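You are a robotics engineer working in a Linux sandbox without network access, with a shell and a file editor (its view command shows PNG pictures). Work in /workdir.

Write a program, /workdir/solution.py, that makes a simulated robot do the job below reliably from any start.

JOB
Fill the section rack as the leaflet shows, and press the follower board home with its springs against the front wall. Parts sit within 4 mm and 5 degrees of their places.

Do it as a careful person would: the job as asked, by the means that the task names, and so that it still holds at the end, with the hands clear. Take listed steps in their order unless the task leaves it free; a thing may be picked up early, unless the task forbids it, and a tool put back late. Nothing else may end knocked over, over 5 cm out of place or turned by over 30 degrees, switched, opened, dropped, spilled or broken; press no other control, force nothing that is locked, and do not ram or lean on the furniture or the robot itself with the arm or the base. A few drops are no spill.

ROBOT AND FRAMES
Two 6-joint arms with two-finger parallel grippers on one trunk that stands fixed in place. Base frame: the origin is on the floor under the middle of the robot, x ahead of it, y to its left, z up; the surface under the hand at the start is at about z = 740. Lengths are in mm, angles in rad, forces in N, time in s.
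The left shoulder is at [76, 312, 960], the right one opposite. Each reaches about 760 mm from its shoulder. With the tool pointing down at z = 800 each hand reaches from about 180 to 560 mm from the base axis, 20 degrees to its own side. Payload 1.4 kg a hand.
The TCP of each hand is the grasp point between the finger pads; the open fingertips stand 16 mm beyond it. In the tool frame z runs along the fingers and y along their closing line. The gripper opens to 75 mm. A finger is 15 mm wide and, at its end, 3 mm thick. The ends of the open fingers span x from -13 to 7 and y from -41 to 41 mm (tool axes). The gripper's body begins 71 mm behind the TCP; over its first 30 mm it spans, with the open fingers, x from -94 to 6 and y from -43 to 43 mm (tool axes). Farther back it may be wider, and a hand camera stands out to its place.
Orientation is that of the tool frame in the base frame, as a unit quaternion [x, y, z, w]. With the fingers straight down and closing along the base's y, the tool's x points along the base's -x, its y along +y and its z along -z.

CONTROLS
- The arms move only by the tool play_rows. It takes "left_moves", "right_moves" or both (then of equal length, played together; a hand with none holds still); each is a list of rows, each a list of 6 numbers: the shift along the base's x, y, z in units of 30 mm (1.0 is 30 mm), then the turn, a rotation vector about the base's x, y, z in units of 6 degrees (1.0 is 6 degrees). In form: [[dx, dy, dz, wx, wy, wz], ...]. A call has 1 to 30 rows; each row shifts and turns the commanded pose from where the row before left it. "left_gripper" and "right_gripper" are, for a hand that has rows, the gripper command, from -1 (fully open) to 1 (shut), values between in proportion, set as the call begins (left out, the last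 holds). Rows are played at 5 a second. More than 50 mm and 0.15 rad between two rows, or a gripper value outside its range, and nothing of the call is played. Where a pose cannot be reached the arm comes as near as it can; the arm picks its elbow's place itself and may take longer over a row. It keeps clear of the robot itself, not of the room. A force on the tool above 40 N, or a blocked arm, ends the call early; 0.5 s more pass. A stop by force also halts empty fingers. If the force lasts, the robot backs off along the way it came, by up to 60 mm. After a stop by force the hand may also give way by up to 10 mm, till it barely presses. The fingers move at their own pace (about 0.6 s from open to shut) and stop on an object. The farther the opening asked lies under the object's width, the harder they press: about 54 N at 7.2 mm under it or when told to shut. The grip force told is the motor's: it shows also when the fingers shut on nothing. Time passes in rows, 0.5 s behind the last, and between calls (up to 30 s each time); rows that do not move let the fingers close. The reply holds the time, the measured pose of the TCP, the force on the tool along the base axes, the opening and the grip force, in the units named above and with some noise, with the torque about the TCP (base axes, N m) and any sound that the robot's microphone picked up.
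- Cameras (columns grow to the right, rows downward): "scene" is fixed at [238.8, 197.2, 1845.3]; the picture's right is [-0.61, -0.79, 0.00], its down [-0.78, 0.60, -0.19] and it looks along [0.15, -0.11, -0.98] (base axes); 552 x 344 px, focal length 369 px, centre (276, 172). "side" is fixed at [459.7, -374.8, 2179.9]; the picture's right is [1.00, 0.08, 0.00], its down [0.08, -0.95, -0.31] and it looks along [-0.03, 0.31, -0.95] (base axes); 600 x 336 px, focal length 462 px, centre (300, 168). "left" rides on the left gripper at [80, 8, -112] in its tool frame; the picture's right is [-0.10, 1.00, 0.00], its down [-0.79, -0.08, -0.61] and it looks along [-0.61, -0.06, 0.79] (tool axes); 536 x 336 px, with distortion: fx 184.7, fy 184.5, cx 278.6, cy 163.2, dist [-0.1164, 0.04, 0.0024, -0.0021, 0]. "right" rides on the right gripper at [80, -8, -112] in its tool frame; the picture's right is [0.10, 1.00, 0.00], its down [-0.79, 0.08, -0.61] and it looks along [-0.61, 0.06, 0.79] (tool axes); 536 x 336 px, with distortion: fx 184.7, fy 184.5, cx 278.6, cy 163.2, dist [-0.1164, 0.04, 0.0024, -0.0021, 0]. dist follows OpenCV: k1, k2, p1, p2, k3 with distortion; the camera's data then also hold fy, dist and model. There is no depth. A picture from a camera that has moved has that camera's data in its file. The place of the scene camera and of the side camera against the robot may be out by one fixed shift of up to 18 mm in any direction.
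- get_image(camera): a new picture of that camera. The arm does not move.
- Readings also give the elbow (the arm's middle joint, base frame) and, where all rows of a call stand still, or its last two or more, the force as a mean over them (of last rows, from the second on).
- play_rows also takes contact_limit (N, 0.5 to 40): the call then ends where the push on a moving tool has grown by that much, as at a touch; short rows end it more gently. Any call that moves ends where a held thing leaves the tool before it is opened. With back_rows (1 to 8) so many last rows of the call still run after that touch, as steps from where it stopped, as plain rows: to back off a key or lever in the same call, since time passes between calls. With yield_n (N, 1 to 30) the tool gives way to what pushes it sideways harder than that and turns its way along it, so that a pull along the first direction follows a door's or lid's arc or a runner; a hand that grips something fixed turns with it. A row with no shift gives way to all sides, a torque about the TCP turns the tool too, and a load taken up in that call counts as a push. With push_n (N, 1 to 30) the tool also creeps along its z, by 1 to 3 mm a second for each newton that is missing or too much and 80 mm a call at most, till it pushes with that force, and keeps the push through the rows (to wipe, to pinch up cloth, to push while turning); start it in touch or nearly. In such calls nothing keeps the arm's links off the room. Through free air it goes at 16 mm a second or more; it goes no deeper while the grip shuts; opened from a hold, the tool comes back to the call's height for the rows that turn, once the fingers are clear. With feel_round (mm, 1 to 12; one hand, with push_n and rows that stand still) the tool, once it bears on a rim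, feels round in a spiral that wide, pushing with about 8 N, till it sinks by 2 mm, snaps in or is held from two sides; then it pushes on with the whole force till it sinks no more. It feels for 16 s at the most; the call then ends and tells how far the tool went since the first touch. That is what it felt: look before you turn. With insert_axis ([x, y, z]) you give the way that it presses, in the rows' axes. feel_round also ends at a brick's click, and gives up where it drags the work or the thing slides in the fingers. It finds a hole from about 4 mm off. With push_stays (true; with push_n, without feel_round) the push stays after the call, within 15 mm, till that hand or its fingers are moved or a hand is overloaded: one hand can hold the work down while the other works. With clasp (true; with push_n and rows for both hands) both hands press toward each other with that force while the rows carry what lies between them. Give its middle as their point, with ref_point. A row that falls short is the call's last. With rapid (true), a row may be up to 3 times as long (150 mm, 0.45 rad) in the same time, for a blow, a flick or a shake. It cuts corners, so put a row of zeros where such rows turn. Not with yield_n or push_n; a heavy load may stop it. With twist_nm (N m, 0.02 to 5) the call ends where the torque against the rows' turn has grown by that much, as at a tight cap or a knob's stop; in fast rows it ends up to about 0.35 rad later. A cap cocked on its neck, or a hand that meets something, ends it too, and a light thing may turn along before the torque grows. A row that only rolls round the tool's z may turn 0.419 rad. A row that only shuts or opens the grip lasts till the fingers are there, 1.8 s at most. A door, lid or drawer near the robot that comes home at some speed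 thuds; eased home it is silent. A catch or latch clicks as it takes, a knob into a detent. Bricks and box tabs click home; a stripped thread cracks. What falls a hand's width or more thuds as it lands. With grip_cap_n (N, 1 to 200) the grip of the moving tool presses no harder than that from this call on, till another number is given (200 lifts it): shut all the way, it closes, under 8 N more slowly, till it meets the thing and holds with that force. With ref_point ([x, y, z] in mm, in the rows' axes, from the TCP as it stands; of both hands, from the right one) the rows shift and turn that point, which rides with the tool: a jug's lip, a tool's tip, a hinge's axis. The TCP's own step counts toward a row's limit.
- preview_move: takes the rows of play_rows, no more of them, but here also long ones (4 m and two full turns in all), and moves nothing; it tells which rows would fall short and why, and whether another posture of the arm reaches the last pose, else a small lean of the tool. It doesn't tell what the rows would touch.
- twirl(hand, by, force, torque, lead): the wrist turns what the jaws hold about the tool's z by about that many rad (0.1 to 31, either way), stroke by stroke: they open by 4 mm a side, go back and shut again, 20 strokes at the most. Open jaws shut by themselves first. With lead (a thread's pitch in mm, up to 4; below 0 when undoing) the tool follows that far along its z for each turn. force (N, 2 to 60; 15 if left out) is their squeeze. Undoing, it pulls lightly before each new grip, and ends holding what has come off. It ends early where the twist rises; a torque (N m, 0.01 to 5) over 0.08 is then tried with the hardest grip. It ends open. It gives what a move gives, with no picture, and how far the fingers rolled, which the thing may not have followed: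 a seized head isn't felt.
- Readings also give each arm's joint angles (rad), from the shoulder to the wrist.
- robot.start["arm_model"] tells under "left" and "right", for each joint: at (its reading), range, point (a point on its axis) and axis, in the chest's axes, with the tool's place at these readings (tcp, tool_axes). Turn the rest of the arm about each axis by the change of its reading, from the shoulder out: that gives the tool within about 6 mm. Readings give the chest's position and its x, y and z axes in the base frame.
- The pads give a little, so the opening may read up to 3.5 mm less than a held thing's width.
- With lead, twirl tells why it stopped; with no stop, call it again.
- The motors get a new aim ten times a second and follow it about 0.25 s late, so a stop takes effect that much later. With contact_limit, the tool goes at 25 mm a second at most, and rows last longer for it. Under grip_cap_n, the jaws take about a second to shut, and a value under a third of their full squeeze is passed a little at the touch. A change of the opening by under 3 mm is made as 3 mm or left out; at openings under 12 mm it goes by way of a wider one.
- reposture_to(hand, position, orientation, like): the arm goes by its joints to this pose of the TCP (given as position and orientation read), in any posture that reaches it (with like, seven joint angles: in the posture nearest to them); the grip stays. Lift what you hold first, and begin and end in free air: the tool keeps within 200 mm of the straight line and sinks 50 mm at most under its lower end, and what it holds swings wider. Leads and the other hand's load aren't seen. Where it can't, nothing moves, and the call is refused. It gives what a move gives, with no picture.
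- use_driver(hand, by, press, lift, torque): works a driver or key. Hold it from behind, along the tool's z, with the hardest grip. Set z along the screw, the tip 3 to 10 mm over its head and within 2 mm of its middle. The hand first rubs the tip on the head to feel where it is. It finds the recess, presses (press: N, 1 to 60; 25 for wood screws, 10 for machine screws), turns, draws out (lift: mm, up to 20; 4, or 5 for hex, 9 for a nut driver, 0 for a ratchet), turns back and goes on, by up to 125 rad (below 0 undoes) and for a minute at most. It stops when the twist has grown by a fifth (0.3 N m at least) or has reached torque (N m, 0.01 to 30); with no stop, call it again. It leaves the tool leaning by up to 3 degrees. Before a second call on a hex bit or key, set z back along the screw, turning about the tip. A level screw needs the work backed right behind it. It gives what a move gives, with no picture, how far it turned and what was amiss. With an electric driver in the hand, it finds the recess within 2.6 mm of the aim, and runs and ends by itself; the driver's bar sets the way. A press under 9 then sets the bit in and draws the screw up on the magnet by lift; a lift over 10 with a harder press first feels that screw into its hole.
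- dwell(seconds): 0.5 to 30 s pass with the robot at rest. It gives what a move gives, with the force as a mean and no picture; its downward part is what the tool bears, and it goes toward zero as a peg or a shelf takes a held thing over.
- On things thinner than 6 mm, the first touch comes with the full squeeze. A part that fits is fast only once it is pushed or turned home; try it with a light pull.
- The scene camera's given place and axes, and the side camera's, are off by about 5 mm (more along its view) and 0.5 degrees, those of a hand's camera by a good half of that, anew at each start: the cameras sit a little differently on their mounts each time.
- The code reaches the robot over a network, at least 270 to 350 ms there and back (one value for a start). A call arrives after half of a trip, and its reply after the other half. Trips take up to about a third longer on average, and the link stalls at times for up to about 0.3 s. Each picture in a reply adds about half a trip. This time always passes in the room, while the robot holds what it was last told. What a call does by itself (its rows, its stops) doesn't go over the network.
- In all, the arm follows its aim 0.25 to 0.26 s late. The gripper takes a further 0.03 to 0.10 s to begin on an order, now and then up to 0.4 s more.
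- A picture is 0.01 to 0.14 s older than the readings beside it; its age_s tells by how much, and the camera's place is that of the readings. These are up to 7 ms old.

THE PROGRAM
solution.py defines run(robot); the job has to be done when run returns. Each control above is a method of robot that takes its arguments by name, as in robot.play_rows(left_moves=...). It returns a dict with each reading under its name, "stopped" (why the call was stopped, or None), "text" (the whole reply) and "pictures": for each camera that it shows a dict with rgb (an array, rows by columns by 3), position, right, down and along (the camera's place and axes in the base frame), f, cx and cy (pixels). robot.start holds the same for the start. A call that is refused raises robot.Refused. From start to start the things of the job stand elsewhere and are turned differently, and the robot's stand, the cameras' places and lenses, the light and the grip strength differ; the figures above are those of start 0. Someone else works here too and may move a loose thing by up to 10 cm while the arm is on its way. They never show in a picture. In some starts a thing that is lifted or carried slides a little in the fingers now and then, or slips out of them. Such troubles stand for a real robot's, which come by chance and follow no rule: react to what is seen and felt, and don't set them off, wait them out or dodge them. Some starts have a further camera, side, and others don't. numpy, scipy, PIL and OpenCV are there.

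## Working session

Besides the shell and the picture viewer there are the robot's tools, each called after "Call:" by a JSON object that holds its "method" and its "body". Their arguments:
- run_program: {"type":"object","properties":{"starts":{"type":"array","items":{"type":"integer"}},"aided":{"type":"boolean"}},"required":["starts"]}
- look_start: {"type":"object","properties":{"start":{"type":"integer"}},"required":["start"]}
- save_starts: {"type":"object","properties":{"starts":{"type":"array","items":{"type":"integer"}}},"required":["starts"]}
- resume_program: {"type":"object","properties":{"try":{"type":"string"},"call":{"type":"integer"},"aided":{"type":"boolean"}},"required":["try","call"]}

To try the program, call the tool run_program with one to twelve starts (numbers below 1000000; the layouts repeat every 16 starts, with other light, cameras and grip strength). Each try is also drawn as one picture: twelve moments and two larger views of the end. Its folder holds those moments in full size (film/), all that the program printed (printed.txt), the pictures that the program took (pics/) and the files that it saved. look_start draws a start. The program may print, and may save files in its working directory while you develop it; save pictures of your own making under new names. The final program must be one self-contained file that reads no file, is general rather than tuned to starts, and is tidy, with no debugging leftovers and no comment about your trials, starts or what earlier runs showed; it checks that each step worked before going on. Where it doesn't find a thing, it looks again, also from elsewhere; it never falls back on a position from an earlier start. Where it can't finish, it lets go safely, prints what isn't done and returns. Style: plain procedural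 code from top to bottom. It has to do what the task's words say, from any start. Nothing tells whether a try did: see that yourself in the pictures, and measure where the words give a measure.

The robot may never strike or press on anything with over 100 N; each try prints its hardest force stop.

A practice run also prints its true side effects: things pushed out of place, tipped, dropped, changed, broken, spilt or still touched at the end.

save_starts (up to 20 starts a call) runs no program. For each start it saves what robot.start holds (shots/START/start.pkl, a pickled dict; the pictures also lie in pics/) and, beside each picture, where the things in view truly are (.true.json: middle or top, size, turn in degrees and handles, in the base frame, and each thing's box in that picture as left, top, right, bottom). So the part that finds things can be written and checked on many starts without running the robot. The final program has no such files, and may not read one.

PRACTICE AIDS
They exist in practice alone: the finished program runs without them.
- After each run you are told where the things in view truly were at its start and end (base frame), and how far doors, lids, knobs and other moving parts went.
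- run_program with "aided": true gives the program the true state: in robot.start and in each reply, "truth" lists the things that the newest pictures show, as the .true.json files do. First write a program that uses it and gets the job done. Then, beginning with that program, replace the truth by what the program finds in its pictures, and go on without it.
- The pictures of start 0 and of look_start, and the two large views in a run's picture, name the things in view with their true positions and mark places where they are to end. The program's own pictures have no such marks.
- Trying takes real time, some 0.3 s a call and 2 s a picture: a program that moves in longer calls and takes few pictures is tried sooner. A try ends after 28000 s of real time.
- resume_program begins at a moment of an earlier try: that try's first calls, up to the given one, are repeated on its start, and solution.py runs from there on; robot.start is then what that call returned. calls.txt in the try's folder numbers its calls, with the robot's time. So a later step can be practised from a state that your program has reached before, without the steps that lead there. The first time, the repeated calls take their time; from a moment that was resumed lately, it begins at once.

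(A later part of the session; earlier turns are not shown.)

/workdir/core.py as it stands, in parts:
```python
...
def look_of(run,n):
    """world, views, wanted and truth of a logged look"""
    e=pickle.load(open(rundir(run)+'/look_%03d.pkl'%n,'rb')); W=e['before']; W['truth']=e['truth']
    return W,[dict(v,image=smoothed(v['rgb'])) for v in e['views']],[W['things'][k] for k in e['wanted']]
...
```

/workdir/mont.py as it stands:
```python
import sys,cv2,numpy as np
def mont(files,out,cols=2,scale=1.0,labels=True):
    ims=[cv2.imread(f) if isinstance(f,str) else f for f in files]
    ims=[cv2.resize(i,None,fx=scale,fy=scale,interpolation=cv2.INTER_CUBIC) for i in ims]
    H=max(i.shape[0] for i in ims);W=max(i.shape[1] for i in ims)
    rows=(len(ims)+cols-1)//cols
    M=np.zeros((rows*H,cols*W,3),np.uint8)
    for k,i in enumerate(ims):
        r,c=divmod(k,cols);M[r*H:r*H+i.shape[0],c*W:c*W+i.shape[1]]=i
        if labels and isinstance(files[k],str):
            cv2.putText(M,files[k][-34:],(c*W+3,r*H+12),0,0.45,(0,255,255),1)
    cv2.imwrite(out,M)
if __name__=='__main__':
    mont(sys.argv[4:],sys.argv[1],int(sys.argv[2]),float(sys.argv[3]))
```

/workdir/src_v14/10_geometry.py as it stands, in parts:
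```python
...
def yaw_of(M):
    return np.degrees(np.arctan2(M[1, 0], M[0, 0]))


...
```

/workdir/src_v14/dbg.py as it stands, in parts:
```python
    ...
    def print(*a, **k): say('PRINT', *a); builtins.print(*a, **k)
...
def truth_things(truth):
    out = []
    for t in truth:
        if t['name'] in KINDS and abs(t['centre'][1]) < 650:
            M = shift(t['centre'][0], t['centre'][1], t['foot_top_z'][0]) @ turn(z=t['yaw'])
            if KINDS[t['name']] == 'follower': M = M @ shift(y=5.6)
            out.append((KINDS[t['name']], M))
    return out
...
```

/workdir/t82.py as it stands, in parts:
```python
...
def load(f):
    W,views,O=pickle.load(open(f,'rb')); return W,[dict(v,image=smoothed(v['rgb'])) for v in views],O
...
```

```bash
cd /workdir; cat src/70_insert.py; cat src/dbg.py
```

```text
# ---------------------------------------------------------------- putting parts into the rack

# How far across its row each attempt aims beside a part's place.
STRAYS = (0, 0, 0, -0.7, 0.7, -1.2, 1.2)


def tool_for(W, thing, M):
    """The tool's pose that has its held thing at M in the rack's frame."""
    return rack_of(W)['pose'] @ M @ inverse(thing['pose'])


def in_rack(W, thing):
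    return inverse(rack_of(W)['pose']) @ pose_of(W, thing)


def foot_heights(W, thing):
    return apply(in_rack(W, thing), foot_points(thing['kind']))[:, 2]


def lead(W, thing, *poses, step=2.5):
    """Lead a held thing through poses in the rack's frame."""
    go_through(W, thing['hand'], [tool_for(W, thing, M) for M in poses], step)


def line_up(W, thing, M, above, within):
    """Look and correct until the shoulder alone can bring the held thing down to M."""
    hand, is_out = thing['hand'], apply(M, foot_points(thing['kind']))[:, 2].min() + above > RACK_HEIGHT
    for _ in range(3):
        q = joints_for(hand, W['cal'][hand], tool_for(W, thing, M))
        goal = true_tool(hand, W['cal'][hand], nodded(hand, q, -above))
        need(slack(q) > 0, f"the {thing['kind']} cannot be brought to its place as it is held")
        error = error_to(W, hand, goal, marks_of(thing))
        settle(W, hand, goal, within, marks_of(thing), hops=is_out)
        if error < 5:
            break
        look(W, HANDS, rack_of(W), thing)


def dip(W, thing, height):
    """Sink the held thing's lowest corner to a height in the rack. One joint alone keeps its line best."""
    hand, way = thing['hand'], foot_heights(W, thing).min() - height
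    follow(W, hand, [nodded(hand, W['joints'][hand], way * k / 4) for k in range(1, 5)])


def seen_heights(W, thing):
    look(W, HANDS, rack_of(W), thing)
    return foot_heights(W, thing)


def sinks_freely(W, thing, place):
    """Whether a board that seems to be in goes on down. A corner that is still caught stays plainly behind."""
    lead(W, thing, posed(thing['kind'], place, 0, 0, RACK_HEIGHT - 24))
    return seen_heights(W, thing).max() < RACK_HEIGHT - 17


def enter_separator(W, thing, place, attempt):
    """One corner goes in first and is pushed to its slot's end, from further off with each attempt; then the other follows.

    Returns whether both are in."""
    s, rim, y, more = low_end(W, thing['hand'], place), RACK_HEIGHT, STRAYS[attempt], min(attempt, 3)
    line_up(W, thing, posed('separator', place, -(1.4 + 0.8 * more) * s, y, rim - 0.5, 0, 4 * s), 4.5, 0.8)
    dip(W, thing, rim - 10)
    if seen_heights(W, thing).min() > rim - 2.5:
        return False
    line_up(W, thing, posed('separator', place, (0.6 + 1.3 * more) * s, y, rim - 10.4, 0, 2.5 * s), 4.5, 0.8)
    dip(W, thing, rim - 20)
    if seen_heights(W, thing).max() < rim - 2.5:
        return sinks_freely(W, thing, place)
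    # the second corner bears on the rim, and is rubbed about until it drops
    M, pivot = shift(3 * s, 0, -6) @ in_rack(W, thing), shift(113 * s, place[1, 3])
    lead(W, thing, *[pivot @ turn(z=angle) @ inverse(pivot) @ M for angle in (0, 1.2, -1.2, 0)], step=1.5)
    return seen_heights(W, thing).max() < rim - 2.5 and sinks_freely(W, thing, place)


def enter_rim(W, thing, place, y):
    """One end goes in first and feels for the side wall, or pushes a neighbour to it; then the other end follows.

    Returns whether both are in."""
    kind, s, rim = thing['kind'], low_end(W, thing['hand'], place), RACK_HEIGHT
    clear = max([3] + [4 - s * offset_of(W, t)[0] for t in neighbours(W, place)])
    line_up(W, thing, posed(kind, place, -clear * s, y, rim, 0, TIP[kind] * s), 5, 1.3)
    dip(W, thing, rim - 7)
    lead(W, thing, posed(kind, place, 2.5 * s, y, rim - 7.5, 0, TIP[kind] * s), posed(kind, place, 2 * s, y, rim - 10))
    return seen_heights(W, thing).max() < rim - 4


def enter_section(W, thing, place, attempt):
    """Below the rim, the front edge drops behind its separator and pushes it on. Returns whether it is in its cell."""
    top, front, stray = SEPARATOR_TOP, place[1, 3] < SLOTS[2], STRAYS[attempt]
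    if not enter_rim(W, thing, place, (-5 if front else -1.5) + stray):
        return False
    if front:
        steps = [(-5, top - 8), (1.5, top - 16)]
    else:
        steps = [(4.5 + stray, top + 2, 8), (4 + stray, top - 7, 8), (-4.5, top - 8, 8), (-4, top - 13, 3), (-1.5, top - 18)]
    lead(W, thing, *[posed('section', place, 0, *step) for step in steps])
    return seen_heights(W, thing).max() < top - 5


def enter_follower(W, thing, place, attempt):
    return enter_rim(W, thing, place, STRAYS[attempt] - 3) and sinks_freely(W, thing, place)


PLAY = {'separator': spread_of(0.5, 0.4, 4, 0.2, 0.7, 0.1), 'section': spread_of(1.5, 1, 4, 0.7, 0.5, 0.5),
        'follower': spread_of(0.8, 1, 4, 0.7, 0.7, 0.3)}
ENTER = {'separator': enter_separator, 'section': enter_section, 'follower': enter_follower}


def release(W, thing):
    """Lower a part that is in its cell as far as the fingers have room, and let it go.

    The front row is open to the front, and might bounce away. Its foot is set against the separator, and it leans forward
    where that lets the fingers take it further down."""
    hand, kind, place = thing['hand'], thing['kind'], thing['place']
    front = place[1, 3] == ROWS[-1]
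    tips = [0] + [tip for tip in (3, 6) if front and is_in_reach(W, hand, tool_for(W, thing, posed(kind, place, 0, 0, 0, tip)))]
    heights = {(opening, tip): release_height(W, thing, place, inverse(thing['pose']), opening, tip) or 36
               for opening, tip in product(thing['width'] + np.array([4, 7, 10]), tips)}
    opening, tip = min(heights, key=lambda choice: heights[choice] - 0.6 * choice[0] + 0.5 * choice[1])
    height, first, y = heights[opening, tip], min(92, foot_heights(W, thing).min() - 5), 1.5 * front
    lead(W, thing, posed(kind, place, 0, y, first), posed(kind, place, 0, y, height + 8, tip), step=8)
    lead(W, thing, posed(kind, place, 0, y, height - 4 * (height == place[2, 3]), tip))
    let_go(W, hand, opening, rack_of(W)['pose'] @ place, PLAY[kind])
    # rising in the plane of the fingers, they don't hook the part
    M = tool_of(W, hand)
    go_through(W, hand, [shift(*way * ([0, 0, 1] - M[2, 1] * M[:3, 1])) @ M for way in (15, 45)], 4)


def insert(W, thing, place):
    """Bring the held part into its cell of the rack and let it go."""
    hand, kind = thing['hand'], thing['kind']
    above = tool_for(W, thing, arrival(W, hand, kind, place))
    travel(W, hand, above)
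    watch(W, other(hand), list(between(above, tool_for(W, thing, place), 40)) + [above])
    look(W, HANDS, rack_of(W), thing, thorough=True)
    for attempt in range(len(STRAYS)):
        if ENTER[kind](W, thing, place, attempt):
            thing['place'], W['row'] = place, place[1, 3]
            release(W, thing)
            return
        lead(W, thing, shift(z=RACK_HEIGHT + 6 - foot_heights(W, thing).min()) @ in_rack(W, thing), step=5)
    raise Trouble(f'the {kind} does not go in')


def offset_of(W, thing):
    """The way from a part's place to its middle, along the rack's axes."""
    return middle_of(thing['kind'], in_rack(W, thing)) - middle_of(thing['kind'], thing['place'])


def is_seated(W, thing):
    """Whether a part is near enough to its place where it is free. Along its row it is put right by its neighbour."""
    x, y, z = offset_of(W, thing)
    return max(-y, z - 0.5) < 3.3 and max(y, -z) < 5 and abs(x) < 12


def press(W, thing, beyond):
    """Press on the middle of a board's top edge with the shut fingers, aiming so far beyond its seat."""
    rack, top = rack_of(W)['pose'], HEIGHT[thing['kind']]
    pushes = np.array([pinch(0, 0, top, heading, lean) @ shift(x=-2) for heading in (0, 180) for lean in range(-25, 26, 5)])
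    down = shift(z=thing['place'][2, 3] - in_rack(W, thing)[2, 3] - beyond)
    costs = {hand: 10 * (1 + pushes[:, 2, 2]) + picking(W, hand, thing['pose'] @ pushes) for hand in HANDS}
    hand = min(HANDS, key=lambda hand: costs[hand].min() + np.linalg.norm(tool_of(W, hand)[:3, 3] - rack[:3, 3]) / 50)
    at = thing['pose'] @ pushes[costs[hand].argmin()]
    watch(W, other(hand), [tool_of(W, hand), shift(z=40) @ at, at])
    travel(W, hand, shift(z=25) @ at)
    set_grip(W, hand, 0)
    look(W, HANDS, rack_of(W), thing)
    at = thing['pose'] @ pushes[costs[hand].argmin()]
    settle(W, hand, shift(z=6) @ at, 1.2)
    go_through(W, hand, [at, down @ at], 3)
    go_through(W, hand, [shift(z=45) @ at], 6)
    unsettle(W, [thing], thing['pose'], spread_of(1, 1, 6, 0.5, 1, 0.3))


def newest_row(W):
    """The parts of the row that was filled last; the follower counts with the row that it presses on."""
    return [t for t in placed(W) if t['place'][1, 3] in (W['row'], max(W['row'], ROWS[-1]))]


def seat_parts(W):
    """See that the newest parts stand at their places, and put them right where they don't. The follower is pressed home."""
    parts = newest_row(W)
    for attempt in range(4):
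        look(W, HANDS, rack_of(W), *parts)
        amiss = [t for t in parts if not is_seated(W, t) or (t['kind'] == 'follower' and not attempt)]
        if not amiss:
            return
        part = max(amiss, key=lambda t: (t['kind'] == 'follower', np.linalg.norm(offset_of(W, t)[1:])))
        need(attempt < 3, f"a {part['kind']} does not sit at its place")
        if part['kind'] == 'follower':
            press(W, part, (10, 25, 45)[attempt])
        else:
            way = best_regrasp(W, part)
            need(way, f"a {part['kind']} is off its place and cannot be taken again")
            make_room(W, way, part['pose'])
            grab(W, way)
            lift(W, way)
            over = tool_for(W, part, posed(part['kind'], part['place'], 0, 0, foot_heights(W, part).min()))
            settle(W, way['hand'], over, 1.5, marks_of(part))
            release(W, part)

# ---- development helpers
import pickle, copy, time, builtins, os, traceback
np.set_printoptions(suppress=True, linewidth=200, precision=2)
LOG = []
KINDS = {'section rack': 'rack', 'comb section': 'section', 'separator': 'separator', 'sprung follower board': 'follower'}
OFFLINE = os.environ.get('OFFLINE') == '1'
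if not OFFLINE:
    OUT = open('out.txt', 'w', buffering=1)
    def say(*a, **k): builtins.print(*a, file=OUT, **k)
    def print(*a, **k): say('PRINT', *a); builtins.print(*a, **k)
else:
    say = builtins.print
def freeze(W):
    return copy.deepcopy({k: v for k, v in W.items() if k not in ('robot', 'reading', 'views')})
def save_log():
    pickle.dump(LOG, open('log.pkl', 'wb'))
def truth_things(truth):
    out = []
    for t in truth:
        if t['name'] in KINDS and abs(t['centre'][1]) < 650:
            M = shift(t['centre'][0], t['centre'][1], t['foot_top_z'][0]) @ turn(z=t['yaw'])
            if KINDS[t['name']] == 'follower': M = M @ shift(y=5.6)
            out.append((KINDS[t['name']], M))
    return out
def overlay(W, view, k=2):
    im = np.clip(view['rgb'][..., ::-1] * (220 / np.percentile(view['rgb'], 97)), 0, 255).astype(np.uint8)
    im = cv2.resize(im, None, fx=k, fy=k, interpolation=cv2.INTER_CUBIC)
    if not W['things']: return im
    uv, n, style, J, owner, edge = edge_points(W, view, W['things'], np.zeros(len(W['cov'])))
    for u, o in zip((uv + .5) * k - .5, owner):
        cv2.circle(im, (int(round(u[0])), int(round(u[1]))), 1, (0, 0, 255) if W['things'][o]['hand'] else (0, 200, 0), -1)
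    return im
def show(M):
    return '%s %s' % (np.round(M[:3, 3], 1), np.round(Rotation.from_matrix(M[:3, :3]).as_euler('ZYX', degrees=True), 1))
def showv(M):
    v = untwist(M); return '%s %s' % (np.round(v[:3], 1), np.round(np.degrees(v[3:]), 1))
def showcal(W, h):
    c = W['cal'][h]; return '%s dq %s sag %s base %s mount %s %s' % (h[0], np.degrees(c[OFFSET]).round(1), np.degrees(c[SAG]).round(1), c[BASE].round(1), c[MOUNT][:3].round(1), np.degrees(c[MOUNT][3:]).round(1))
def centre_of(W, t): return apply(pose_of(W, t), [[0, 0, HEIGHT[t['kind']] / 2]])[0]
def truth_rel(W, t):
    T = W.get('truth')
    try:
        r = [x for x in T if x['name'] == 'section rack'][0]
        c = centre_of(W, t); x = min((x for x in T if KINDS.get(x['name']) == t['kind']), key=lambda x: np.linalg.norm(np.subtract(x['centre'], c)))
    except Exception: return ''
    R = shift(*r['centre'][:2], TABLE) @ turn(z=r['yaw'])
    return 'T %s tilt %s foot %.0f R %.0f %.0f %.0f' % (apply(inverse(R), [x['centre']])[0].round(1), x['tilt'], x['foot_top_z'][0] - TABLE, *r['centre'][:2], r['yaw'])
def est_rel(W, t):
    M = in_rack(W, t); z = foot_heights(W, t)
    N = M @ turn(z=180 * (M[0, 0] < 0))
    return 'c %s z %.1f..%.1f rot %s' % (apply(M, [[0, 0, HEIGHT[t['kind']] / 2]])[0].round(1), z.min(), z.max(), np.degrees(untwist(N)[3:]).round(1))
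def save_state(W, name):
    pickle.dump(freeze(W), open(name + '.pkl', 'wb')); say('STATE', name, 't', W['reading']['t'], 'calls', CALLS[0])
def load_state(robot, f):
    W = pickle.load(open(f, 'rb')); W['robot'] = Counted(robot); read(W, robot.start)
    if placed(W): W.setdefault('row', min(t['place'][1, 3] for t in placed(W) if t['kind'] == 'section' or len(placed(W)) < 4))
    return W
CALLS = [0]; NPIC = [0]; VIEWS = []; NSTATE = [0]
class Counted:
    def __init__(s, r): s.r = r; s.start = r.start; s.Refused = r.Refused
    def __getattr__(s, n):
        f = getattr(s.r, n)
        def g(*a, **k):
            CALLS[0] += 1
            r = f(*a, **k)
            if n == 'get_image': s.truth = r.get('truth') or []
            else:
                L = [l for l in r.get('text', '').split('\n') if l and not l.startswith(('t:', 'left_', 'right_', 'chest', 'truth', 'truly'))]
                if r.get('stopped') or any('reach' in l or 'ound' in l or 'heard' in l for l in L): say('  !!', n, r.get('stopped'), [l[:300] for l in L], [np.degrees(np.delete(r[h + '_joint angles'], 2)).round() for h in HANDS if h + '_moves' in k])
            return r
        return g
def wrap(name):
    def deco(f):
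        inner = globals()[name]
        globals()[name] = lambda *a, **k: f(inner, *a, **k)
    return deco
def caller(): return [f.name for f in traceback.extract_stack() if f.name not in ('<lambda>', '_', 'caller', 'seen_heights')][-1]
def verdict(robot):
    T = []
    for c in ('scene', 'left', 'right'): T += [t for t in robot.get_image(camera=c).get('truth') or [] if t not in T]
    r = [x for x in T if x['name'] == 'section rack']
    if not r: return
    R = inverse(shift(*r[0]['centre'][:2], TABLE) @ turn(z=r[0]['yaw'])); worst = []
    for kind, places in STEPS:
        for M in places:
            want = apply(M, [(0, -4.5 * (kind == 'follower'), HEIGHT[kind] / 2)])[0]
            c = [(np.linalg.norm(apply(R, [x['centre']])[0] - want), min(x['tilt'], 180 - x['tilt']), abs((x['yaw'] - r[0]['yaw'] + 90) % 180 - 90)) for x in T if KINDS.get(x['name']) == kind]
            worst.append(min(c) if c else (999, 0, 0))
    say('VERDICT', np.max(worst, 0).round(1), [round(w[0]) for w in worst])
@wrap('make_view')
def _(f, W, hand, picture): return dict(f(W, hand, picture), rgb=picture['rgb'])
if not OFFLINE:
    @wrap('new_world')
    def _(f, robot):
        W = f(robot); W['robot'] = Counted(robot); return W
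    @wrap('snap')
    def _(f, W, hand):
        v = f(W, hand); VIEWS.append(v)
        W['truth'] = (W.get('truth', []) if len(VIEWS) > 1 else []) + W['robot'].truth
        return v
    @wrap('look')
    def _(f, W, hands, *wanted, **kw):
        VIEWS.clear(); before = freeze(W); NPIC[0] += 1; who = caller()
        try: f(W, hands, *wanted, **kw)
        finally:
            LOG.append(dict(kind='look', n=NPIC[0], before=before, wanted=[W['things'].index(t) for t in wanted], views=[{k: x for k, x in v.items() if k not in ('image', 'slopes')} for v in VIEWS], truth=W.get('truth')))
            pickle.dump(LOG.pop(), open('look_%03d.pkl' % NPIC[0], 'wb'))
            cv2.imwrite('ov_%03d.jpg' % NPIC[0], np.vstack([overlay(W, v) for v in VIEWS]))
            t = wanted[-1]
            say('  %3d %-9s %s' % (NPIC[0], who[:9], '/'.join('%d' % (100 * t['seen'][1]) + '(%d)' % t['seen'][0] * (t['seen'][0] < 30) for t in wanted)), est_rel(W, t) if t['kind'] != 'rack' else show(t['pose']), truth_rel(W, t))
    @wrap('take_stock')
    def _(f, W):
        VIEWS.clear(); before = freeze(W); NSTATE[0] += 1
        try: f(W)
        finally:
            pickle.dump((before, [{k: x for k, x in v.items() if k not in ('image', 'slopes')} for v in VIEWS], W.get('truth')), open('stock_%d.pkl' % NSTATE[0], 'wb'))
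            say('stock', len(VIEWS), 'views', ' '.join('%s(%.0f,%.0f,%.0f)' % (t['kind'][:3], *t['pose'][:2, 3], yaw_of(t['pose'])) for t in W['things'] if t['place'] is None))
            for h in HANDS: say('  ', showcal(W, h))
        save_state(W, 's%d' % NSTATE[0])
    @wrap('grab')
    def _(f, W, way):
        t = way['thing']
        say('--', t['kind'], W['things'].index(t), 'at', t['pose'][:2, 3].round(), way['hand'], 'cost %.1f' % way['cost'], 'G', show(way['grasp']), '->', way.get('goal', np.eye(4))[:2, 3].round(), round(yaw_of(way.get('goal', np.eye(4)))), 't', W['reading']['t'])
        try: f(W, way)
        finally: say('      grip', W['opening'][way['hand']])
    @wrap('clear_hands')
    def _(f, W):
        NSTATE[0] += 1; save_state(W, 's%d' % NSTATE[0]); return f(W)
    @wrap('fetch')
    def _(f, W, *a):
        NSTATE[0] += 1; save_state(W, 's%d' % NSTATE[0]); return f(W, *a)
    @wrap('let_go')
    def _(f, W, hand, *a):
        say('      let go', est_rel(W, held_by(W, hand)), 'open %.0f' % a[0]); f(W, hand, *a)
    @wrap('line_up')
    def _(f, W, t, M, *a):
        f(W, t, M, *a); say('      lined    ', est_rel(W, t), 'q3 %.0f' % np.degrees(W['joints'][t['hand']][2]))
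    @wrap('need')
    def _(f, c, why):
        if not c: say('TROUBLE', why, 'in', '>'.join(x.name for x in traceback.extract_stack() if x.name not in ('<lambda>', '_') and x.name in globals()))
        f(c, why)
    @wrap('run')
    def _(f, robot):
        try: f(robot)
        except Exception: say(traceback.format_exc()[-900:]); builtins.print('CRASH')
        verdict(robot)
if not OFFLINE:
    @wrap('push')
    def _(f, W, way):
        t = way['thing']
        say('-- push', t['pose'][:2, 3].round(), way['hand'], 'cost %.1f' % way['cost'], 'G', show(way['grasp']), '->', way['goal'][:2, 3].round(), 'home', show(t['home']), 't', W['reading']['t'])
        f(W, way)
```

```bash
cd /workdir; cat core.py; cat ed.py; cat summ.py; ls ex | tail -20; sed -n 1,140p src/30_vision.py
```

```text
import glob,os; os.environ["OFFLINE"]="1"
for _f in sorted(glob.glob('/workdir/src/[0-9]*.py'))+['/workdir/src/dbg.py']:
    exec(compile(open(_f).read(),_f,'exec'),globals())
from mont import mont
import json,sys
class FakeRobot:
    def __init__(s,start): s.start=start
def start_of(n): return pickle.load(open(f'/workdir/shots/{n}/start.pkl','rb'))
def truth_of(n): return truth_things(json.load(open(f'/workdir/shots/{n}/pics/000_side.true.json'))['things'])
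def rundir(run): return sorted(glob.glob('/workdir/runs/%s'%run))[-1]
def look_of(run,n):
    """world, views, wanted and truth of a logged look"""
    e=pickle.load(open(rundir(run)+'/look_%03d.pkl'%n,'rb')); W=e['before']; W['truth']=e['truth']
    return W,[dict(v,image=smoothed(v['rgb'])) for v in e['views']],[W['things'][k] for k in e['wanted']]
def stock_of(run,n=1):
    W,views,T=pickle.load(open(rundir(run)+'/stock_%d.pkl'%n,'rb'))
    return W,[dict(v,image=smoothed(v['rgb'])) for v in views],T
def state_of(run,n): return pickle.load(open(rundir(run)+'/s%d.pkl'%n,'rb'))
def rectify(W,v,M,x0,x1,y0,y1,k):
    xs,ys=np.meshgrid(np.arange(x0,x1,1/k),np.arange(y1,y0,-1/k))
    P=apply(inverse(eye_of(W,v))@M,np.c_[xs.ravel(),ys.ravel(),0*xs.ravel()])
    uv=project(v,P)[0].reshape(xs.shape+(2,)).astype(np.float32)
    return cv2.remap(v['rgb'][...,::-1],uv[...,0],uv[...,1],cv2.INTER_CUBIC)
def survey_of(n):
    W,views,T=pickle.load(open(glob.glob('/workdir/runs/01[78]_start%d/survey.pkl'%n)[0],'rb'))
    for v in views: v['image']=smoothed(v['rgb'])
    return W,views,truth_things(T)
def sub(p, old, new):
    p = '/workdir/src/' + p
    s = open(p).read()
    assert s.count(old) == 1, (p, old, s.count(old))
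    open(p, 'w').write(s.replace(old, new))
def block(p, start, end, new):
    p = '/workdir/src/' + p
    s = open(p).read()
    a = s.index(start); b = s.index(end, a) if end else len(s)
    open(p, 'w').write(s[:a] + new + s[b:])
import glob,sys,re
for f in sorted(glob.glob('/workdir/runs/%s*/out.txt'%sys.argv[1]),key=lambda f:int(re.search(r'start(\d+)',f).group(1))):
    s=open(f,errors='ignore').read(); n=int(re.search(r'start(\d+)',f).group(1)); B=s.split('\n-- ')[1:]
    def tag(b):
        k=b[:3]
        if 'insert' in b: return k+('%d'%(b.count('enter_rim') or (b.count('enter_sep')+1)//2))+'!'*('TROUBLE' in b)
        return '['+k+(' re' if '-> [0. 0.]' in b else '')+'!'*('TROUBLE' in b)+']'
    print(n,'L%d'%(n%16),' '.join(map(tag,B)).replace('1 ',' '),re.findall(r'VERDICT.*',s))
    for l in s.split('\n'):
        if l.startswith('TROUBLE') or 'Error' in l: print('     ',l[8:].replace('; the commanded pose is now the measured one','').replace('run>work>','')[:170])
e3.py
e4.py
e5.py
e6.py
e7.py
e8.py
e9.py
r1.py
r10.py
r11.py
r12.py
r13.py
r2.py
r3.py
r4.py
r5.py
r6.py
r7.py
r8.py
r9.py


# ---------------------------------------------------------------- pictures

def project(view, X):
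    """Pixels of points in the camera's frame, and their derivatives by those points."""
    z = np.maximum(X[:, 2], 1.0)
    x, y = X[:, 0] / z, X[:, 1] / z
    k1, k2, p1, p2, k3 = view['dist']
    r2 = np.minimum(x * x + y * y, 9.0)
    g, dg = 1 + r2 * (k1 + r2 * (k2 + r2 * k3)), 2 * (k1 + r2 * (2 * k2 + 3 * r2 * k3))
    uv = np.c_[x * g + 2 * p1 * x * y + p2 * (r2 + 2 * x * x), y * g + p1 * (r2 + 2 * y * y) + 2 * p2 * x * y]
    a, b, c = g + dg * x * x, dg * x * y, g + dg * y * y
    D = np.stack([np.c_[a, b, -a * x - b * y], np.c_[b, c, -b * x - c * y]], 1) / z[:, None, None]
    return uv * view['focal'] + view['centre'], D * view['focal'][:, None]


def camera_of(picture):
    axes = np.array([picture['right'], picture['down'], picture['along']]).T
    return pose(Rotation.from_matrix(axes).as_matrix(), picture['position'])


def smoothed(rgb):
    image = cv2.GaussianBlur(rgb.astype(np.float32), (0, 0), 0.6)
    return image * (190 / np.percentile(image, 97))


def make_view(W, hand, picture):
    """A hand camera's picture with the arms' joints and the pixels that its own gripper leaves free."""
    joints = dict(W['joints'])
    joints[hand] = backward(hand, camera_of(picture) @ inverse(W['mount'][hand]))
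    view = {'hand': hand, 'joints': joints, 'opening': dict(W['opening']), 'image': smoothed(picture['rgb']),
            'dist': picture['dist'], 'focal': np.array([picture['f'], picture['fy']]),
            'centre': np.array([picture['cx'], picture['cy']]) - 0.5}
    free = np.ones(view['image'].shape[:2], np.uint8)
    body = [(x, y, z) for x in (-40, 8) for y in (-46, 46) for z in (-62, -125)]
    to_camera = inverse(W['mount'][hand] @ twist(W['cal'][hand][MOUNT]))
    for points in (finger_points(-1, W['opening'][hand]), finger_points(1, W['opening'][hand]), body):
        uv = project(view, apply(to_camera, points))[0]
        cv2.fillConvexPoly(free, cv2.convexHull(np.round(uv).astype(np.int32)), 0)
    view['free'] = cv2.erode(free, np.ones((7, 7), np.uint8), borderValue=0)
    return view


def pixels_at(image, uv):
    u, v = np.clip(uv + 0.5, 0, np.subtract(image.shape[1::-1], 1)).astype(int).T
    return image[v, u]


def is_free(view, uv):
    return pixels_at(view['free'], uv) > 0


def is_hidden(points, eye, solids, beyond=1.0):
    """Which rays from the eye meet one of the solids (boxes, pose) before they reach their points."""
    hidden = np.zeros(len(points), bool)
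    for boxes, M in solids:
        back = inverse(M)
        start = apply(back, [eye])
        ray = (apply(back, points) - start + 1e-9).T[:, None]
        t0, t1 = (boxes[:, 0] + 0.2 - start).T[..., None] / ray, (boxes[:, 1] - 0.2 - start).T[..., None] / ray
        enter, leave = np.minimum(t0, t1).max(0), np.maximum(t0, t1).min(0)
        hidden |= ((enter < leave) & (leave > 0) & (enter < beyond)).any(0)
    return hidden


def is_doubled(uv, normal, length, owner, edge):
    """Which points of a thing fall on another of its edges that shows at a larger scale."""
    a, b = cKDTree(uv).query_pairs(6, output_type='ndarray').T
    same = ((owner[a] == owner[b]) & (edge[a] != edge[b]) & (np.abs((normal[a] * normal[b]).sum(1)) > 0.95)
            & (np.abs(((uv[a] - uv[b]) * normal[a]).sum(1)) < 1))
    return np.isin(np.arange(len(uv)), np.where(length[a] < length[b], a, b)[same])


def find_edges(view, uv, normal, style, reach):
    """Offset (px) of the likeliest picture edge along each normal, and a weight for it."""
    steps = np.arange(-np.ceil(reach.max()) - 2.5, np.ceil(reach.max()) + 2.6, 0.5)
    colour = 0
    for aside in (-1.2, 0, 1.2):
        xy = uv[:, None] + normal[:, None] * steps[:, None] + aside * (normal[:, ::-1] * [1, -1])[:, None]
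        xy = xy.astype(np.float32)
        colour = colour + cv2.remap(view['image'], xy[..., 0], xy[..., 1], cv2.INTER_LINEAR,
                                    borderMode=cv2.BORDER_REPLICATE) / 3
    change = colour[:, 6:-2] - colour[:, 2:-6]
    strength = np.linalg.norm(change, axis=2)
    strength = np.where(((style == TOP) & (reach > 3))[:, None] & (change[..., 0] > 0), 0.25 * strength, strength)
    groove = 1.5 * (colour[:, :-8, 0] + colour[:, 8:, 0] - 2 * colour[:, 4:-4, 0])
    strength = np.where((style == GROOVE)[:, None], np.maximum(groove, 0), strength)
    steps = steps[5:-5]
    before, here, after = strength[:, :-2], strength[:, 1:-1], strength[:, 2:]
    score = ((here >= before) & (here > after) & (np.abs(steps) <= reach[:, None])) * np.minimum(here, 40)
    score = score * np.exp(-(steps / reach[:, None]) ** 2)
    at = np.arange(len(uv)), score.argmax(1)
    fine = 0.25 * (before[at] - after[at]) / np.minimum(before[at] - 2 * here[at] + after[at], -1e-6)
    return steps[at[1]] + np.clip(fine, -0.25, 0.25), np.clip((here[at] - 5) / 14, 0, 1) * (score[at] > 0)


# ---------------------------------------------------------------- the estimate of arms and things
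# One Kalman filter holds both arms' calibrations and the poses of all things. A held thing's pose is
# kept in its tool's frame.

ARM_AT = {'left': slice(0, 27), 'right': slice(27, 54)}


def standing(kind, mm, degrees):
    """How unsure the pose of a thing is that stands on the table or in its stand."""
    sway = {'separator': 1.5, 'follower': 0.8}.get(kind, 0.05)
    return spread_of(mm, mm, 0.1, sway, 0.05, degrees)


def unsettle(W, things, frame, spread):
    """Allow for these things having moved together, by a twist of a frame given beside their poses."""
    A = np.zeros((len(W['cov']), 6))
    for thing in things:
        A[thing['at']] = carry(inverse(thing['pose']) @ frame) * spread
    W['cov'] = W['cov'] + A @ A.T


def put_at(W, thing, M, spread, frame=None):
    """Forget what was known of a thing's pose."""
    thing['pose'] = M
    W['cov'][thing['at'], :] = W['cov'][:, thing['at']] = 0
    unsettle(W, [thing], M if frame is None else frame, spread)


def add_thing(W, kind, M, spread):
    n = len(W['cov'])
    W['cov'] = np.pad(W['cov'], (0, 6))
    thing = {'at': slice(n, n + 6), 'kind': kind, 'hand': None, 'place': None, 'seen': (0, 0.0)}
    put_at(W, thing, M, spread)
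    W['things'].append(thing)
    return thing


def forget(W, things):
    kept = [t for t in W['things'] if t not in things]
    at = np.r_[tuple(ARM_AT.values()) + tuple(t['at'] for t in kept)]
    W['things'], W['cov'] = kept, W['cov'][np.ix_(at, at)]
    for number, thing in enumerate(kept):
        thing['at'] = slice(54 + 6 * number, 60 + 6 * number)
```

```bash
cd /workdir; grep -E '^[0-9]{1,2} ' v/dry0.txt | cut -c1-260; python3 - <<'E'
from core import *
for n in range(16):
    T=json.load(open(f'/workdir/shots/{n}/pics/000_scene.true.json'))['things'] if os.path.exists(f'/workdir/shots/{n}/pics/000_scene.true.json') else []
    import glob
    for f in glob.glob(f'/workdir/shots/{n}/pics/*.true.json'):
        for t in json.load(open(f))['things']:
            if t not in T: T.append(t)
    U={}
    for k,M in truth_things(T): U[(k,round(M[0,3]),round(M[1,3]))]=M
    print(n,' '.join('%s(%d,%d,%d)'%(k[0][:3],k[1],k[2],yaw_of(M)) for k,M in sorted(U.items())))
E
```

```text
0 (525,0) rack 551,11,-102 FAIL no hand can push the rack back | secL1 secL1 secL1 racL9 sepL10* sepL0* sepL0* secL3* secL3* secL1* secL3* secR1* secR3 secL0* secL5 secL0* secR7 secL0* folR1* pushL0 !!run>take_rack_back>best_push | off 35 hands14@17 61s
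1 (425,150) rack 409,140,-79 OK | racL6 sepL0* sepL0* sepL0* secL0* secL1* secL0* secL1* secL0* secL0* secR1* secR2* folR1* | off 28  10s
2 (525,0) rack 533,3,-100 FAIL no separator can be brought to its place | secR0 racL9 !!run>fill_rack>fetch>pick_up | off 100  20s
3 (525,0) rack 491,-9,-88 OK | racR7 sepL3* sepL1* sepL0* secR2* secL4* secR1* secL2* secR0* secL1* secR4 secR0* secL4 secL0* folR0* pushL0 | off 3  16s
4 (475,50) rack 484,38,-100 OK | racL7 sepL2* sepL0* sepL0* secR1* secL2* secL0* secR1* secR0* secL0* secR1* secL1* folR0* pushL0 | off 17  15s
5 (475,150) rack 438,138,-95 OK | racL6 sepL0* sepL0* sepL0* secL0* secL0* secL0* secL0* secL0* secL1* secR1* secR4 secL0* folR1* pushL0 | off 4  12s
6 (425,0) rack 466,-1,-93 OK | racL7 sepL1* sepL0* sepL0* secR1* secR2* secR0* secL1* secR0* secL0* secL0* secL0* folR0* pushL0 | off 5  16s
7 (525,150) rack 508,160,-97 FAIL no section can be brought to its place | secL0 racL8 sepL0* sepL0* sepL0* secL1* secL0* secL0* secL0* secL1* secL1* secR3* !!run>fill_rack>fetch>pick_up | off 100  27s
8 (475,200) rack 506,189,-83 OK | racL8 sepL0* sepL0* sepL0* secL0* secL0* secL0* secL0* secL0* secL1* secL2* secR5* folR2* pushL0 | off 14  16s
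9 (425,0) rack 443,11,-83 OK | racL6 sepL1* sepL0* sepL0* secR0* secL1* secL0* secR1* secL0* secR0* secL0* secR1* folR0* pushR0 | off 11  11s
10 (525,-50) rack 526,-72,-98 FAIL no hand can push the rack back | secL0 secL0 racR8 sepL3* sepL1* sepL0* secR1* secL3* secR0* secL1* secR0* secL1* secR2* secL6 secR0* folR0* pushR0 !!run>take_rack_back>best_push | off 39  46s
11 (375,50) rack 345,62,-101 OK | sepL0* sepL0* sepL0* secL0* secL1* secL0* secL0* secR0* secR1* secL3 secL4* secR12 secL0* folR0* | off 0  7s
12 (475,150) rack 462,132,-98 OK | racL7 sepL0* sepL0* sepL0* secL0* secL1* secL0* secL0* secL1* secL1* secR1* secR5 secL0* folR2* pushL0 | off 8  16s
13 (525,150) rack 489,163,-96 OK | racL7 sepL2* sepL0* sepL0* secL1* secL1* secL0* secL0* secL1* secL4* secR3* secR5 secL0* folR3* pushL0 | off 6  12s
14 (375,0) rack 387,-4,-81 OK | sepL1* sepL0* sepL0* secR1* secL2* secR0* secL1* secL0* secR0* secL2* secR3* folR0* | off 0  6s
15 (525,150) rack 531,128,-101 OK | racL8 sepL10* sepL0* sepL0* secL4* secL3* secL0* secL1* secL2* secL3* secL4 secL0* secR5 secL0* folR5* pushL0 | off 24  16s
16 (475,50) rack 485,23,-94 OK | racL7 sepL1* sepL0* sepL0* secL0* secR3* secL0* secR1* secR0* secL1* secL1* secR4* folR0* pushL0 | off 6  17s
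17 (475,-50) rack 451,-61,-93 OK | secL0 racR7 sepL3* sepL1* sepL0* secR1* secR3* secR0* secR1* secR0* secR0* secL0* secL2* folR0* pushL0 | off 17  17s
18 (525,100) rack 564,96,-100 FAIL no separator can be brought to its place | secR1 secR6 racL9 !!run>fill_rack>fetch>pick_up | off 126  34s
19 (475,150) rack 459,153,-101 OK | secL0 racL7 sepL3* sepL0* sepL0* secL1* secL1* secL1* secL1* secL1* secL1* secR1* secR6 secL0* folR2* pushL0 | off 11  21s
20 (525,50) rack 517,25,-89 OK | racL8 sepL3* sepL1* sepL0* secL1* secL8* secL1* secL3* secR1* secR3* secL5* secR6 secL0* folR0* pushL0 | off 1  15s
21 (425,100) rack 436,114,-100 OK | racL6 sepL2* sepL0* sepL0* secL1* secL1* secL0* secL0* secL0* secL1* secR1* secR3* folR1* pushL0 | off 7  13s
22 (525,-50) rack 522,-36,-86 OK | racR8 sepL4* sepL1* sepL1* secR2* secR5* secR0* secR3* secL0* secL2* secL4* secR4 secR0* folR0* pushR0 | off 6  15s
23 (375,100) rack 388,109,-99 OK | sepL0* sepL0* sepL0* secL1* secL1* secL0* secL0* secR1* secL3* secR0* secR4 secL0* folR1* | off 0  7s
24 (425,0) rack 430,-4,-90 OK | racR6 sepL1* sepL0* sepL0* secL1* secR2* secL0* secR1* secL0* secR0* secR0* secL0* folR0* pushR0 | off 0  10s
25 (475,-100) rack 433,-120,-93 OK | racR7 sepL2* sepL1* sepL0* secR0* secR1* secR0* secR0* secL0* secL2* secL2* secR5* folR0* pushR0 pushL0 | off 0  11s
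26 (525,0) rack 551,-4,-85 OK | secR1 racR9 sepL2* sepL1* sepL0* secR1* secR5* secR0* secL2* secL0* secL2* secL2* secR3* folR0* pushR0 | off 7  29s
27 (375,0) rack 411,6,-94 OK | racR6 sepL1* sepL0* sepL0* secL0* secR1* secR0* secL1* secR0* secL0* secR4* secL4 secL0* folR0* pushL0 | off 4 body-19@11 9s
28 (475,150) rack 437,136,-101 OK | racL6 sepL3* sepL0* sepL0* secL1* secL1* secL1* secL1* secL0* secL1* secR1* secR5* folR1* pushL0 | off 8  12s
29 (525,50) rack 494,23,-96 OK | racL7 sepL3* sepL0* sepL0* secL1* secL4* secL0* secL2* secR0* secR2* secL4 secL0* secR7 secL0* folR0* pushL0 | off 12  14s
0 fol(475,-310,-180) rac(501,31,3) sec(299,291,-68) sec(306,-75,-100) sec(396,282,-97) sec(403,-178,-89) sec(498,-173,-80) sec(508,280,-81) sec(625,242,-67) sec(648,-176,-82) sep(475,371,0) sep(475,406,0) sep(475,439,0)
1 fol(475,-260,-180) rac(486,77,-90) sec(298,-12,-75) sec(329,268,-91) sec(398,310,-86) sec(402,-158,-102) sec(476,335,-82) sec(487,-129,-88) sec(561,332,-93) sec(580,-123,-92) sep(475,421,0) sep(475,456,0) sep(475,489,0)
2 fol(475,-310,-180) rac(481,37,-99) sec(303,-190,-70) sec(306,277,-79) sec(397,265,-80) sec(443,-215,-95) sec(497,266,-93) sec(517,-205,-86) sec(603,273,-66) sec(621,-177,-118) sep(475,371,0) sep(475,406,0) sep(475,439,0)
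3 fol(425,-360,-180) rac(448,-11,-81) sec(237,223,-80) sec(254,-197,176) sec(352,227,-92) sec(353,-228,-86) sec(429,204,-81) sec(455,-238,-77) sec(570,219,-69) sec(578,-240,-91) sep(425,321,0) sep(425,356,0) sep(425,389,0)
4 fol(425,-210,-180) rac(440,129,-89) sec(240,-99,-119) sec(240,387,-97) sec(346,341,-82) sec(349,-112,108) sec(429,326,-104) sec(448,-79,-90) sec(539,-92,-103) sec(542,344,153) sep(425,471,0) sep(425,506,0) sep(425,539,0)
5 fol(375,-310,180) rac(360,40,-90) sec(195,262,-81) sec(231,-137,-39) sec(292,239,-96) sec(305,-166,-90) sec(379,270,-76) sec(394,-193,-81) sec(463,286,-93) sec(491,-180,84) sep(375,371,0) sep(375,406,0) sep(375,439,0)
6 fol(425,-210,-180) rac(401,150,-86) sec(246,-93,-95) sec(250,402,-91) sec(340,-98,-83) sec(343,356,-84) sec(426,354,-92) sec(433,-85,-86) sec(543,362,-117) sec(551,-55,156) sep(425,471,0) sep(425,506,0) sep(425,539,0)
7 fol(425,-310,-180) rac(451,54,-93) sec(232,-74,-86) sec(233,233,-76) sec(342,266,-85) sec(347,-158,-84) sec(433,280,-91) sec(442,-201,-73) sec(500,265,-90) sec(576,-165,-76) sep(425,371,0) sep(425,406,0) sep(425,439,0)
8 fol(425,-360,-180) rac(406,-10,169) sec(223,-244,-92) sec(249,242,25) sec(347,-263,-85) sec(360,224,-83) sec(434,206,-91) sec(470,-265,-98) sec(510,227,-92) sec(545,-252,-93) sep(425,321,0) sep(425,356,0) sep(425,389,0)
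9 fol(475,-260,-180) rac(506,78,-96) sec(283,-72,-108) sec(291,330,-118) sec(398,-145,-94) sec(404,326,-93) sec(480,-126,-90) sec(480,304,-93) sec(556,321,-88) sec(561,-131,-85) sep(475,421,0) sep(475,456,0) sep(475,489,0)
10 fol(475,-360,-180) rac(441,-26,-86) sec(310,223,-90) sec(311,-272,-94) sec(394,215,87) sec(402,-255,-100) sec(475,210,-87) sec(492,-231,-86) sec(564,188,-90) sec(568,-246,-94) sep(475,321,0) sep(475,356,0) sep(475,389,0)
11 fol(425,-260,-180) rac(453,83,-88) sec(215,-8,-90) sec(245,196,-74) sec(346,289,-86) sec(348,-118,-82) sec(442,322,-86) sec(444,-163,-58) sec(541,314,-123) sec(595,-128,-175) sep(425,421,0) sep(425,456,0) sep(425,489,0)
12 fol(525,-410,-180) rac(495,-64,-86) sec(313,-241,-86) sec(333,171,-74) sec(447,-270,-95) sec(449,151,-99) sec(538,138,-77) sec(549,-303,-106) sec(624,190,-103) sec(639,-283,-81) sep(525,271,0) sep(525,306,0) sep(525,339,0)
13 fol(425,-360,-180) rac(431,11,-87) sec(245,-208,-82) sec(268,237,-89) sec(334,-218,-90) sec(346,226,-88) sec(420,-251,-93) sec(436,223,-97) sec(506,-247,-99) sec(521,237,-88) sep(425,321,0) sep(425,356,0) sep(425,389,0)
14 fol(425,-410,-180) rac(400,-49,-92) sec(233,193,-93) sec(241,-267,-98) sec(350,168,-82) sec(355,-303,-86) sec(429,167,-94) sec(439,-274,-79) sec(505,185,-96) sec(517,-300,-90) sep(425,271,0) sep(425,306,0) sep(425,339,0)
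15 fol(525,-260,-180) rac(485,102,-94) sec(351,328,-90) sec(360,-145,-121) sec(456,-106,-90) sec(463,326,-86) sec(539,304,-94) sec(584,-130,-87) sec(675,-135,-89) sec(685,230,-89) sep(525,421,0) sep(525,456,0) sep(525,489,0)
```

```bash
cd /workdir; ls runs | tail -30; ls runs/068_start224 | head -30; grep -n "follower" runs/068_start224/out.txt | head; tail -32 runs/068_start224/out.txt | cut -c1-220; python3 -c "
import json;print([t for t in json.load(open('shots/0/pics/000_side.true.json'))['things'] if 'foll' in t['name'] or 'stand' in t['name'] or 'rack' in t['name']])"
```

```text
063_start219
063_start220
064_start210
065_start210
066_start210
067_start210
068_start221
068_start222
068_start223
068_start224
068_start225
068_start226
068_start227
068_start228
068_start229
068_start230
068_start231
068_start232
069_start233
069_start234
069_start235
069_start236
069_start237
069_start238
069_start239
069_start240
069_start241
069_start242
069_start243
069_start244
calls.txt
film
film.png
look_001.pkl
look_002.pkl
look_003.pkl
look_004.pkl
look_005.pkl
look_006.pkl
look_007.pkl
look_008.pkl
look_009.pkl
look_010.pkl
look_011.pkl
look_012.pkl
look_013.pkl
look_014.pkl
look_015.pkl
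look_016.pkl
look_017.pkl
look_018.pkl
look_019.pkl
look_020.pkl
look_021.pkl
look_022.pkl
look_023.pkl
look_024.pkl
look_025.pkl
look_026.pkl
look_027.pkl
175:-- follower 9 at [ 473. -314.] right cost 7.8 G [ 90.7  -0.  107.2] [ -0.  45. 180.] -> [320.  20.] -105 t 1379.7
180:-- follower 9 at [16. -2.] left cost 4.6 G [-27.3   0.  109.8] [180.  35. 180.] -> [240.  40.] -105 t 1415.3
   97 enter_rim 79/66 c [ 53.1 -68.7 162.2] z 107.7..108.6 rot [ 0.1 -0.5  0.2] T [ 53.7 -67.9 163. ] tilt 0 foot 109 R 410 30 2
   98 enter_sec 79/68 c [ 54.6 -66.7 142.7] z 88.5..89.0 rot [-0.1  0.2 -0.3] T [ 54.7 -66.  144. ] tilt 0 foot 89 R 410 30 2
      let go c [ 53.6 -68.2  59.9] z 4.8..7.2 rot [2.6 0.1 0. ] open 49
   99 seat_part 74/72/77 c [-55.8 -67.   59.2] z 4.4..6.0 rot [-0.6  0.6 -0.3] T [-54.4 -67.1  60. ] tilt 0 foot 6 R 410 30 2
STATE s14 t 1379.7 calls 586
-- follower 9 at [ 473. -314.] right cost 7.8 G [ 90.7  -0.  107.2] [ -0.  45. 180.] -> [320.  20.] -105 t 1379.7
  100 grab      69 c [  53.4 -341.8   62. ] z 7.6..8.4 rot [-0.6 -0.2 -2.3] T [  53.3 -336.1   62. ] tilt 0 foot 8 R 410 30 2
      grip 9.6
  101 lift      77 c [  45.7 -340.5   84.1] z 25.1..35.1 rot [-0.8  2.6 -2.5] T [  46.3 -335.8   83. ] tilt 2 foot 26 R 410 30 2
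  102 hand_over 83 c [-171.9   12.3  175.3] z 117.4..125.3 rot [-1.3  1.8 72.4] T [-177.7   12.2  175. ] tilt 1 foot 120 R 410 30 2
-- follower 9 at [16. -2.] left cost 4.6 G [-27.3   0.  109.8] [180.  35. 180.] -> [240.  40.] -105 t 1415.3
  103 grab      78 c [-172.3   11.2  177.4] z 120.1..126.7 rot [-1.1  1.5 72.5] T [-176.7   12.2  175. ] tilt 1 foot 120 R 410 30 2
      grip 9.6
  104 hand_over 95 c [-171.8   13.3  176.5] z 121.5..123.4 rot [-0.4  0.4 72.7] T [-176.6   13.2  175. ] tilt 0 foot 121 R 410 30 2
  105 insert    79/71 c [ -6.1 -96.6 187.3] z 131.4..135.3 rot [ 0.7 -1.  -0.5] T [  -4.6 -102.9  187. ] tilt 1 foot 131 R 410 30 2
  106 line_up   74/71 c [   0.7 -100.   178.8] z 120.2..129.5 rot [-0.3 -2.5  0.1] T [   2.3 -106.1  178. ] tilt 2 foot 120 R 410 30 2
      lined     c [   0.8 -100.1  179. ] z 120.4..129.8 rot [-0.3 -2.5  0.1] q3 64
  107 enter_rim 75/64 c [ -1.  -97.8 156.4] z 101.1..103.8 rot [0.6 0.7 0.2] T [   0.4 -103.1  156. ] tilt 1 foot 101 R 410 30 2
  108 sinks_fre 71/62 c [  0.4 -96.6 144.8] z 90.3..91.2 rot [0.2 0.2 0. ] T [   1.4 -102.1  145. ] tilt 0 foot 91 R 410 30 2
      let go c [ -0.2 -96.3  68.1] z 13.7..14.5 rot [ 0.4  0.2 -0.1] open 14
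  109 seat_part 77/68/72/77 c [  0.3 -96.7  60.3] z 5.8..6.7 rot [-0.3  0.2 -0.2] T [   0.4 -102.1   61. ] tilt 0 foot 7 R 410 30 2
  110 press     78/62 c [  0.2 -96.5  60.4] z 5.9..6.9 rot [-0.1  0.3 -0.3] T [   0.4 -102.1   61. ] tilt 0 foot 7 R 410 30 2
  111 seat_part 78/66/62/74 c [ -0.3 -97.4  60.1] z 6.0..6.2 rot [-0.8  0.  -0.1] T [   1.4 -102.1   61. ] tilt 0 foot 7 R 410 30 2
-- push [409.  28.] left cost 0.0 G [-129.    0.  117.] [180.   0. 180.] -> [500.  32.] home [499.8  28.1 740. ] [2.8 0.  0.1] t 1543.0
  112 push      81 [408.   27.5 740.4] [2.4 0.1 0. ] T [ 0.  0. 58.] tilt 0 foot 0 R 410 30 2
  113 push      71 [489.6  31.7 740.4] [2.5 0.1 0. ] T [ 0. -0. 58.] tilt 0 foot 0 R 492 35 2
  114 seat_part 76/76/84/81 c [ -1.  -97.4  60.7] z 6.4..7.1 rot [-0.8  0.2 -0. ] T [   0.4 -102.1   61. ] tilt 0 foot 7 R 492 35 2
  115 press     76/72 c [ -1.1 -97.3  60.9] z 6.6..7.2 rot [-0.7  0.1 -0.2] T [   0.4 -102.1   61. ] tilt 0 foot 7 R 492 35 2
  116 seat_part 75/77/85/77 c [  0.  -96.5  61.6] z 6.5..8.7 rot [-0.   0.6 -0.5] T [   1.4 -102.1   61. ] tilt 0 foot 7 R 492 35 2
STATE s15 t 1629.9 calls 699
STATE s16 t 1647.0 calls 704
VERDICT [2.4 0.  1. ] [2, 1, 1, 2, 2, 2, 2, 0, 1, 1, 1, 2]
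[{'name': 'section rack', 'centre': [501.0, 31.0, 798.0], 'size': [242.0, 250.0, 116.0], 'yaw': 3.0, 'tilt': 0, 'foot_top_z': [740.0, 856.0], 'box': [280, 136, 364, 227]}, {'name': 'sprung follower board', 'centre': [475.0, -304.0, 802.0], 'size': [216.0, 21.0, 108.0], 'yaw': -180.0, 'tilt': 0, 'foot_top_z': [748.0, 856.0], 'box': [266, 288, 345, 301]}]
```

```bash
cd /workdir; python3 - <<'E'
from core import *
ims=[]
for n in (100,102,103,105,109):
    W,V,w=look_of('068_start224',n)
    for v in V:
        im=np.clip(v['rgb'][...,::-1]*(220/np.percentile(v['rgb'],97)),0,255).astype(np.uint8)
        ims.append(cv2.resize(im,None,fx=1.4,fy=1.4,interpolation=cv2.INTER_CUBIC))
print(len(ims))
cv2.imwrite('v/a.png',np.vstack([np.hstack(ims[k:k+2]) for k in range(0,8,2)]))
E
```

```text
8
```

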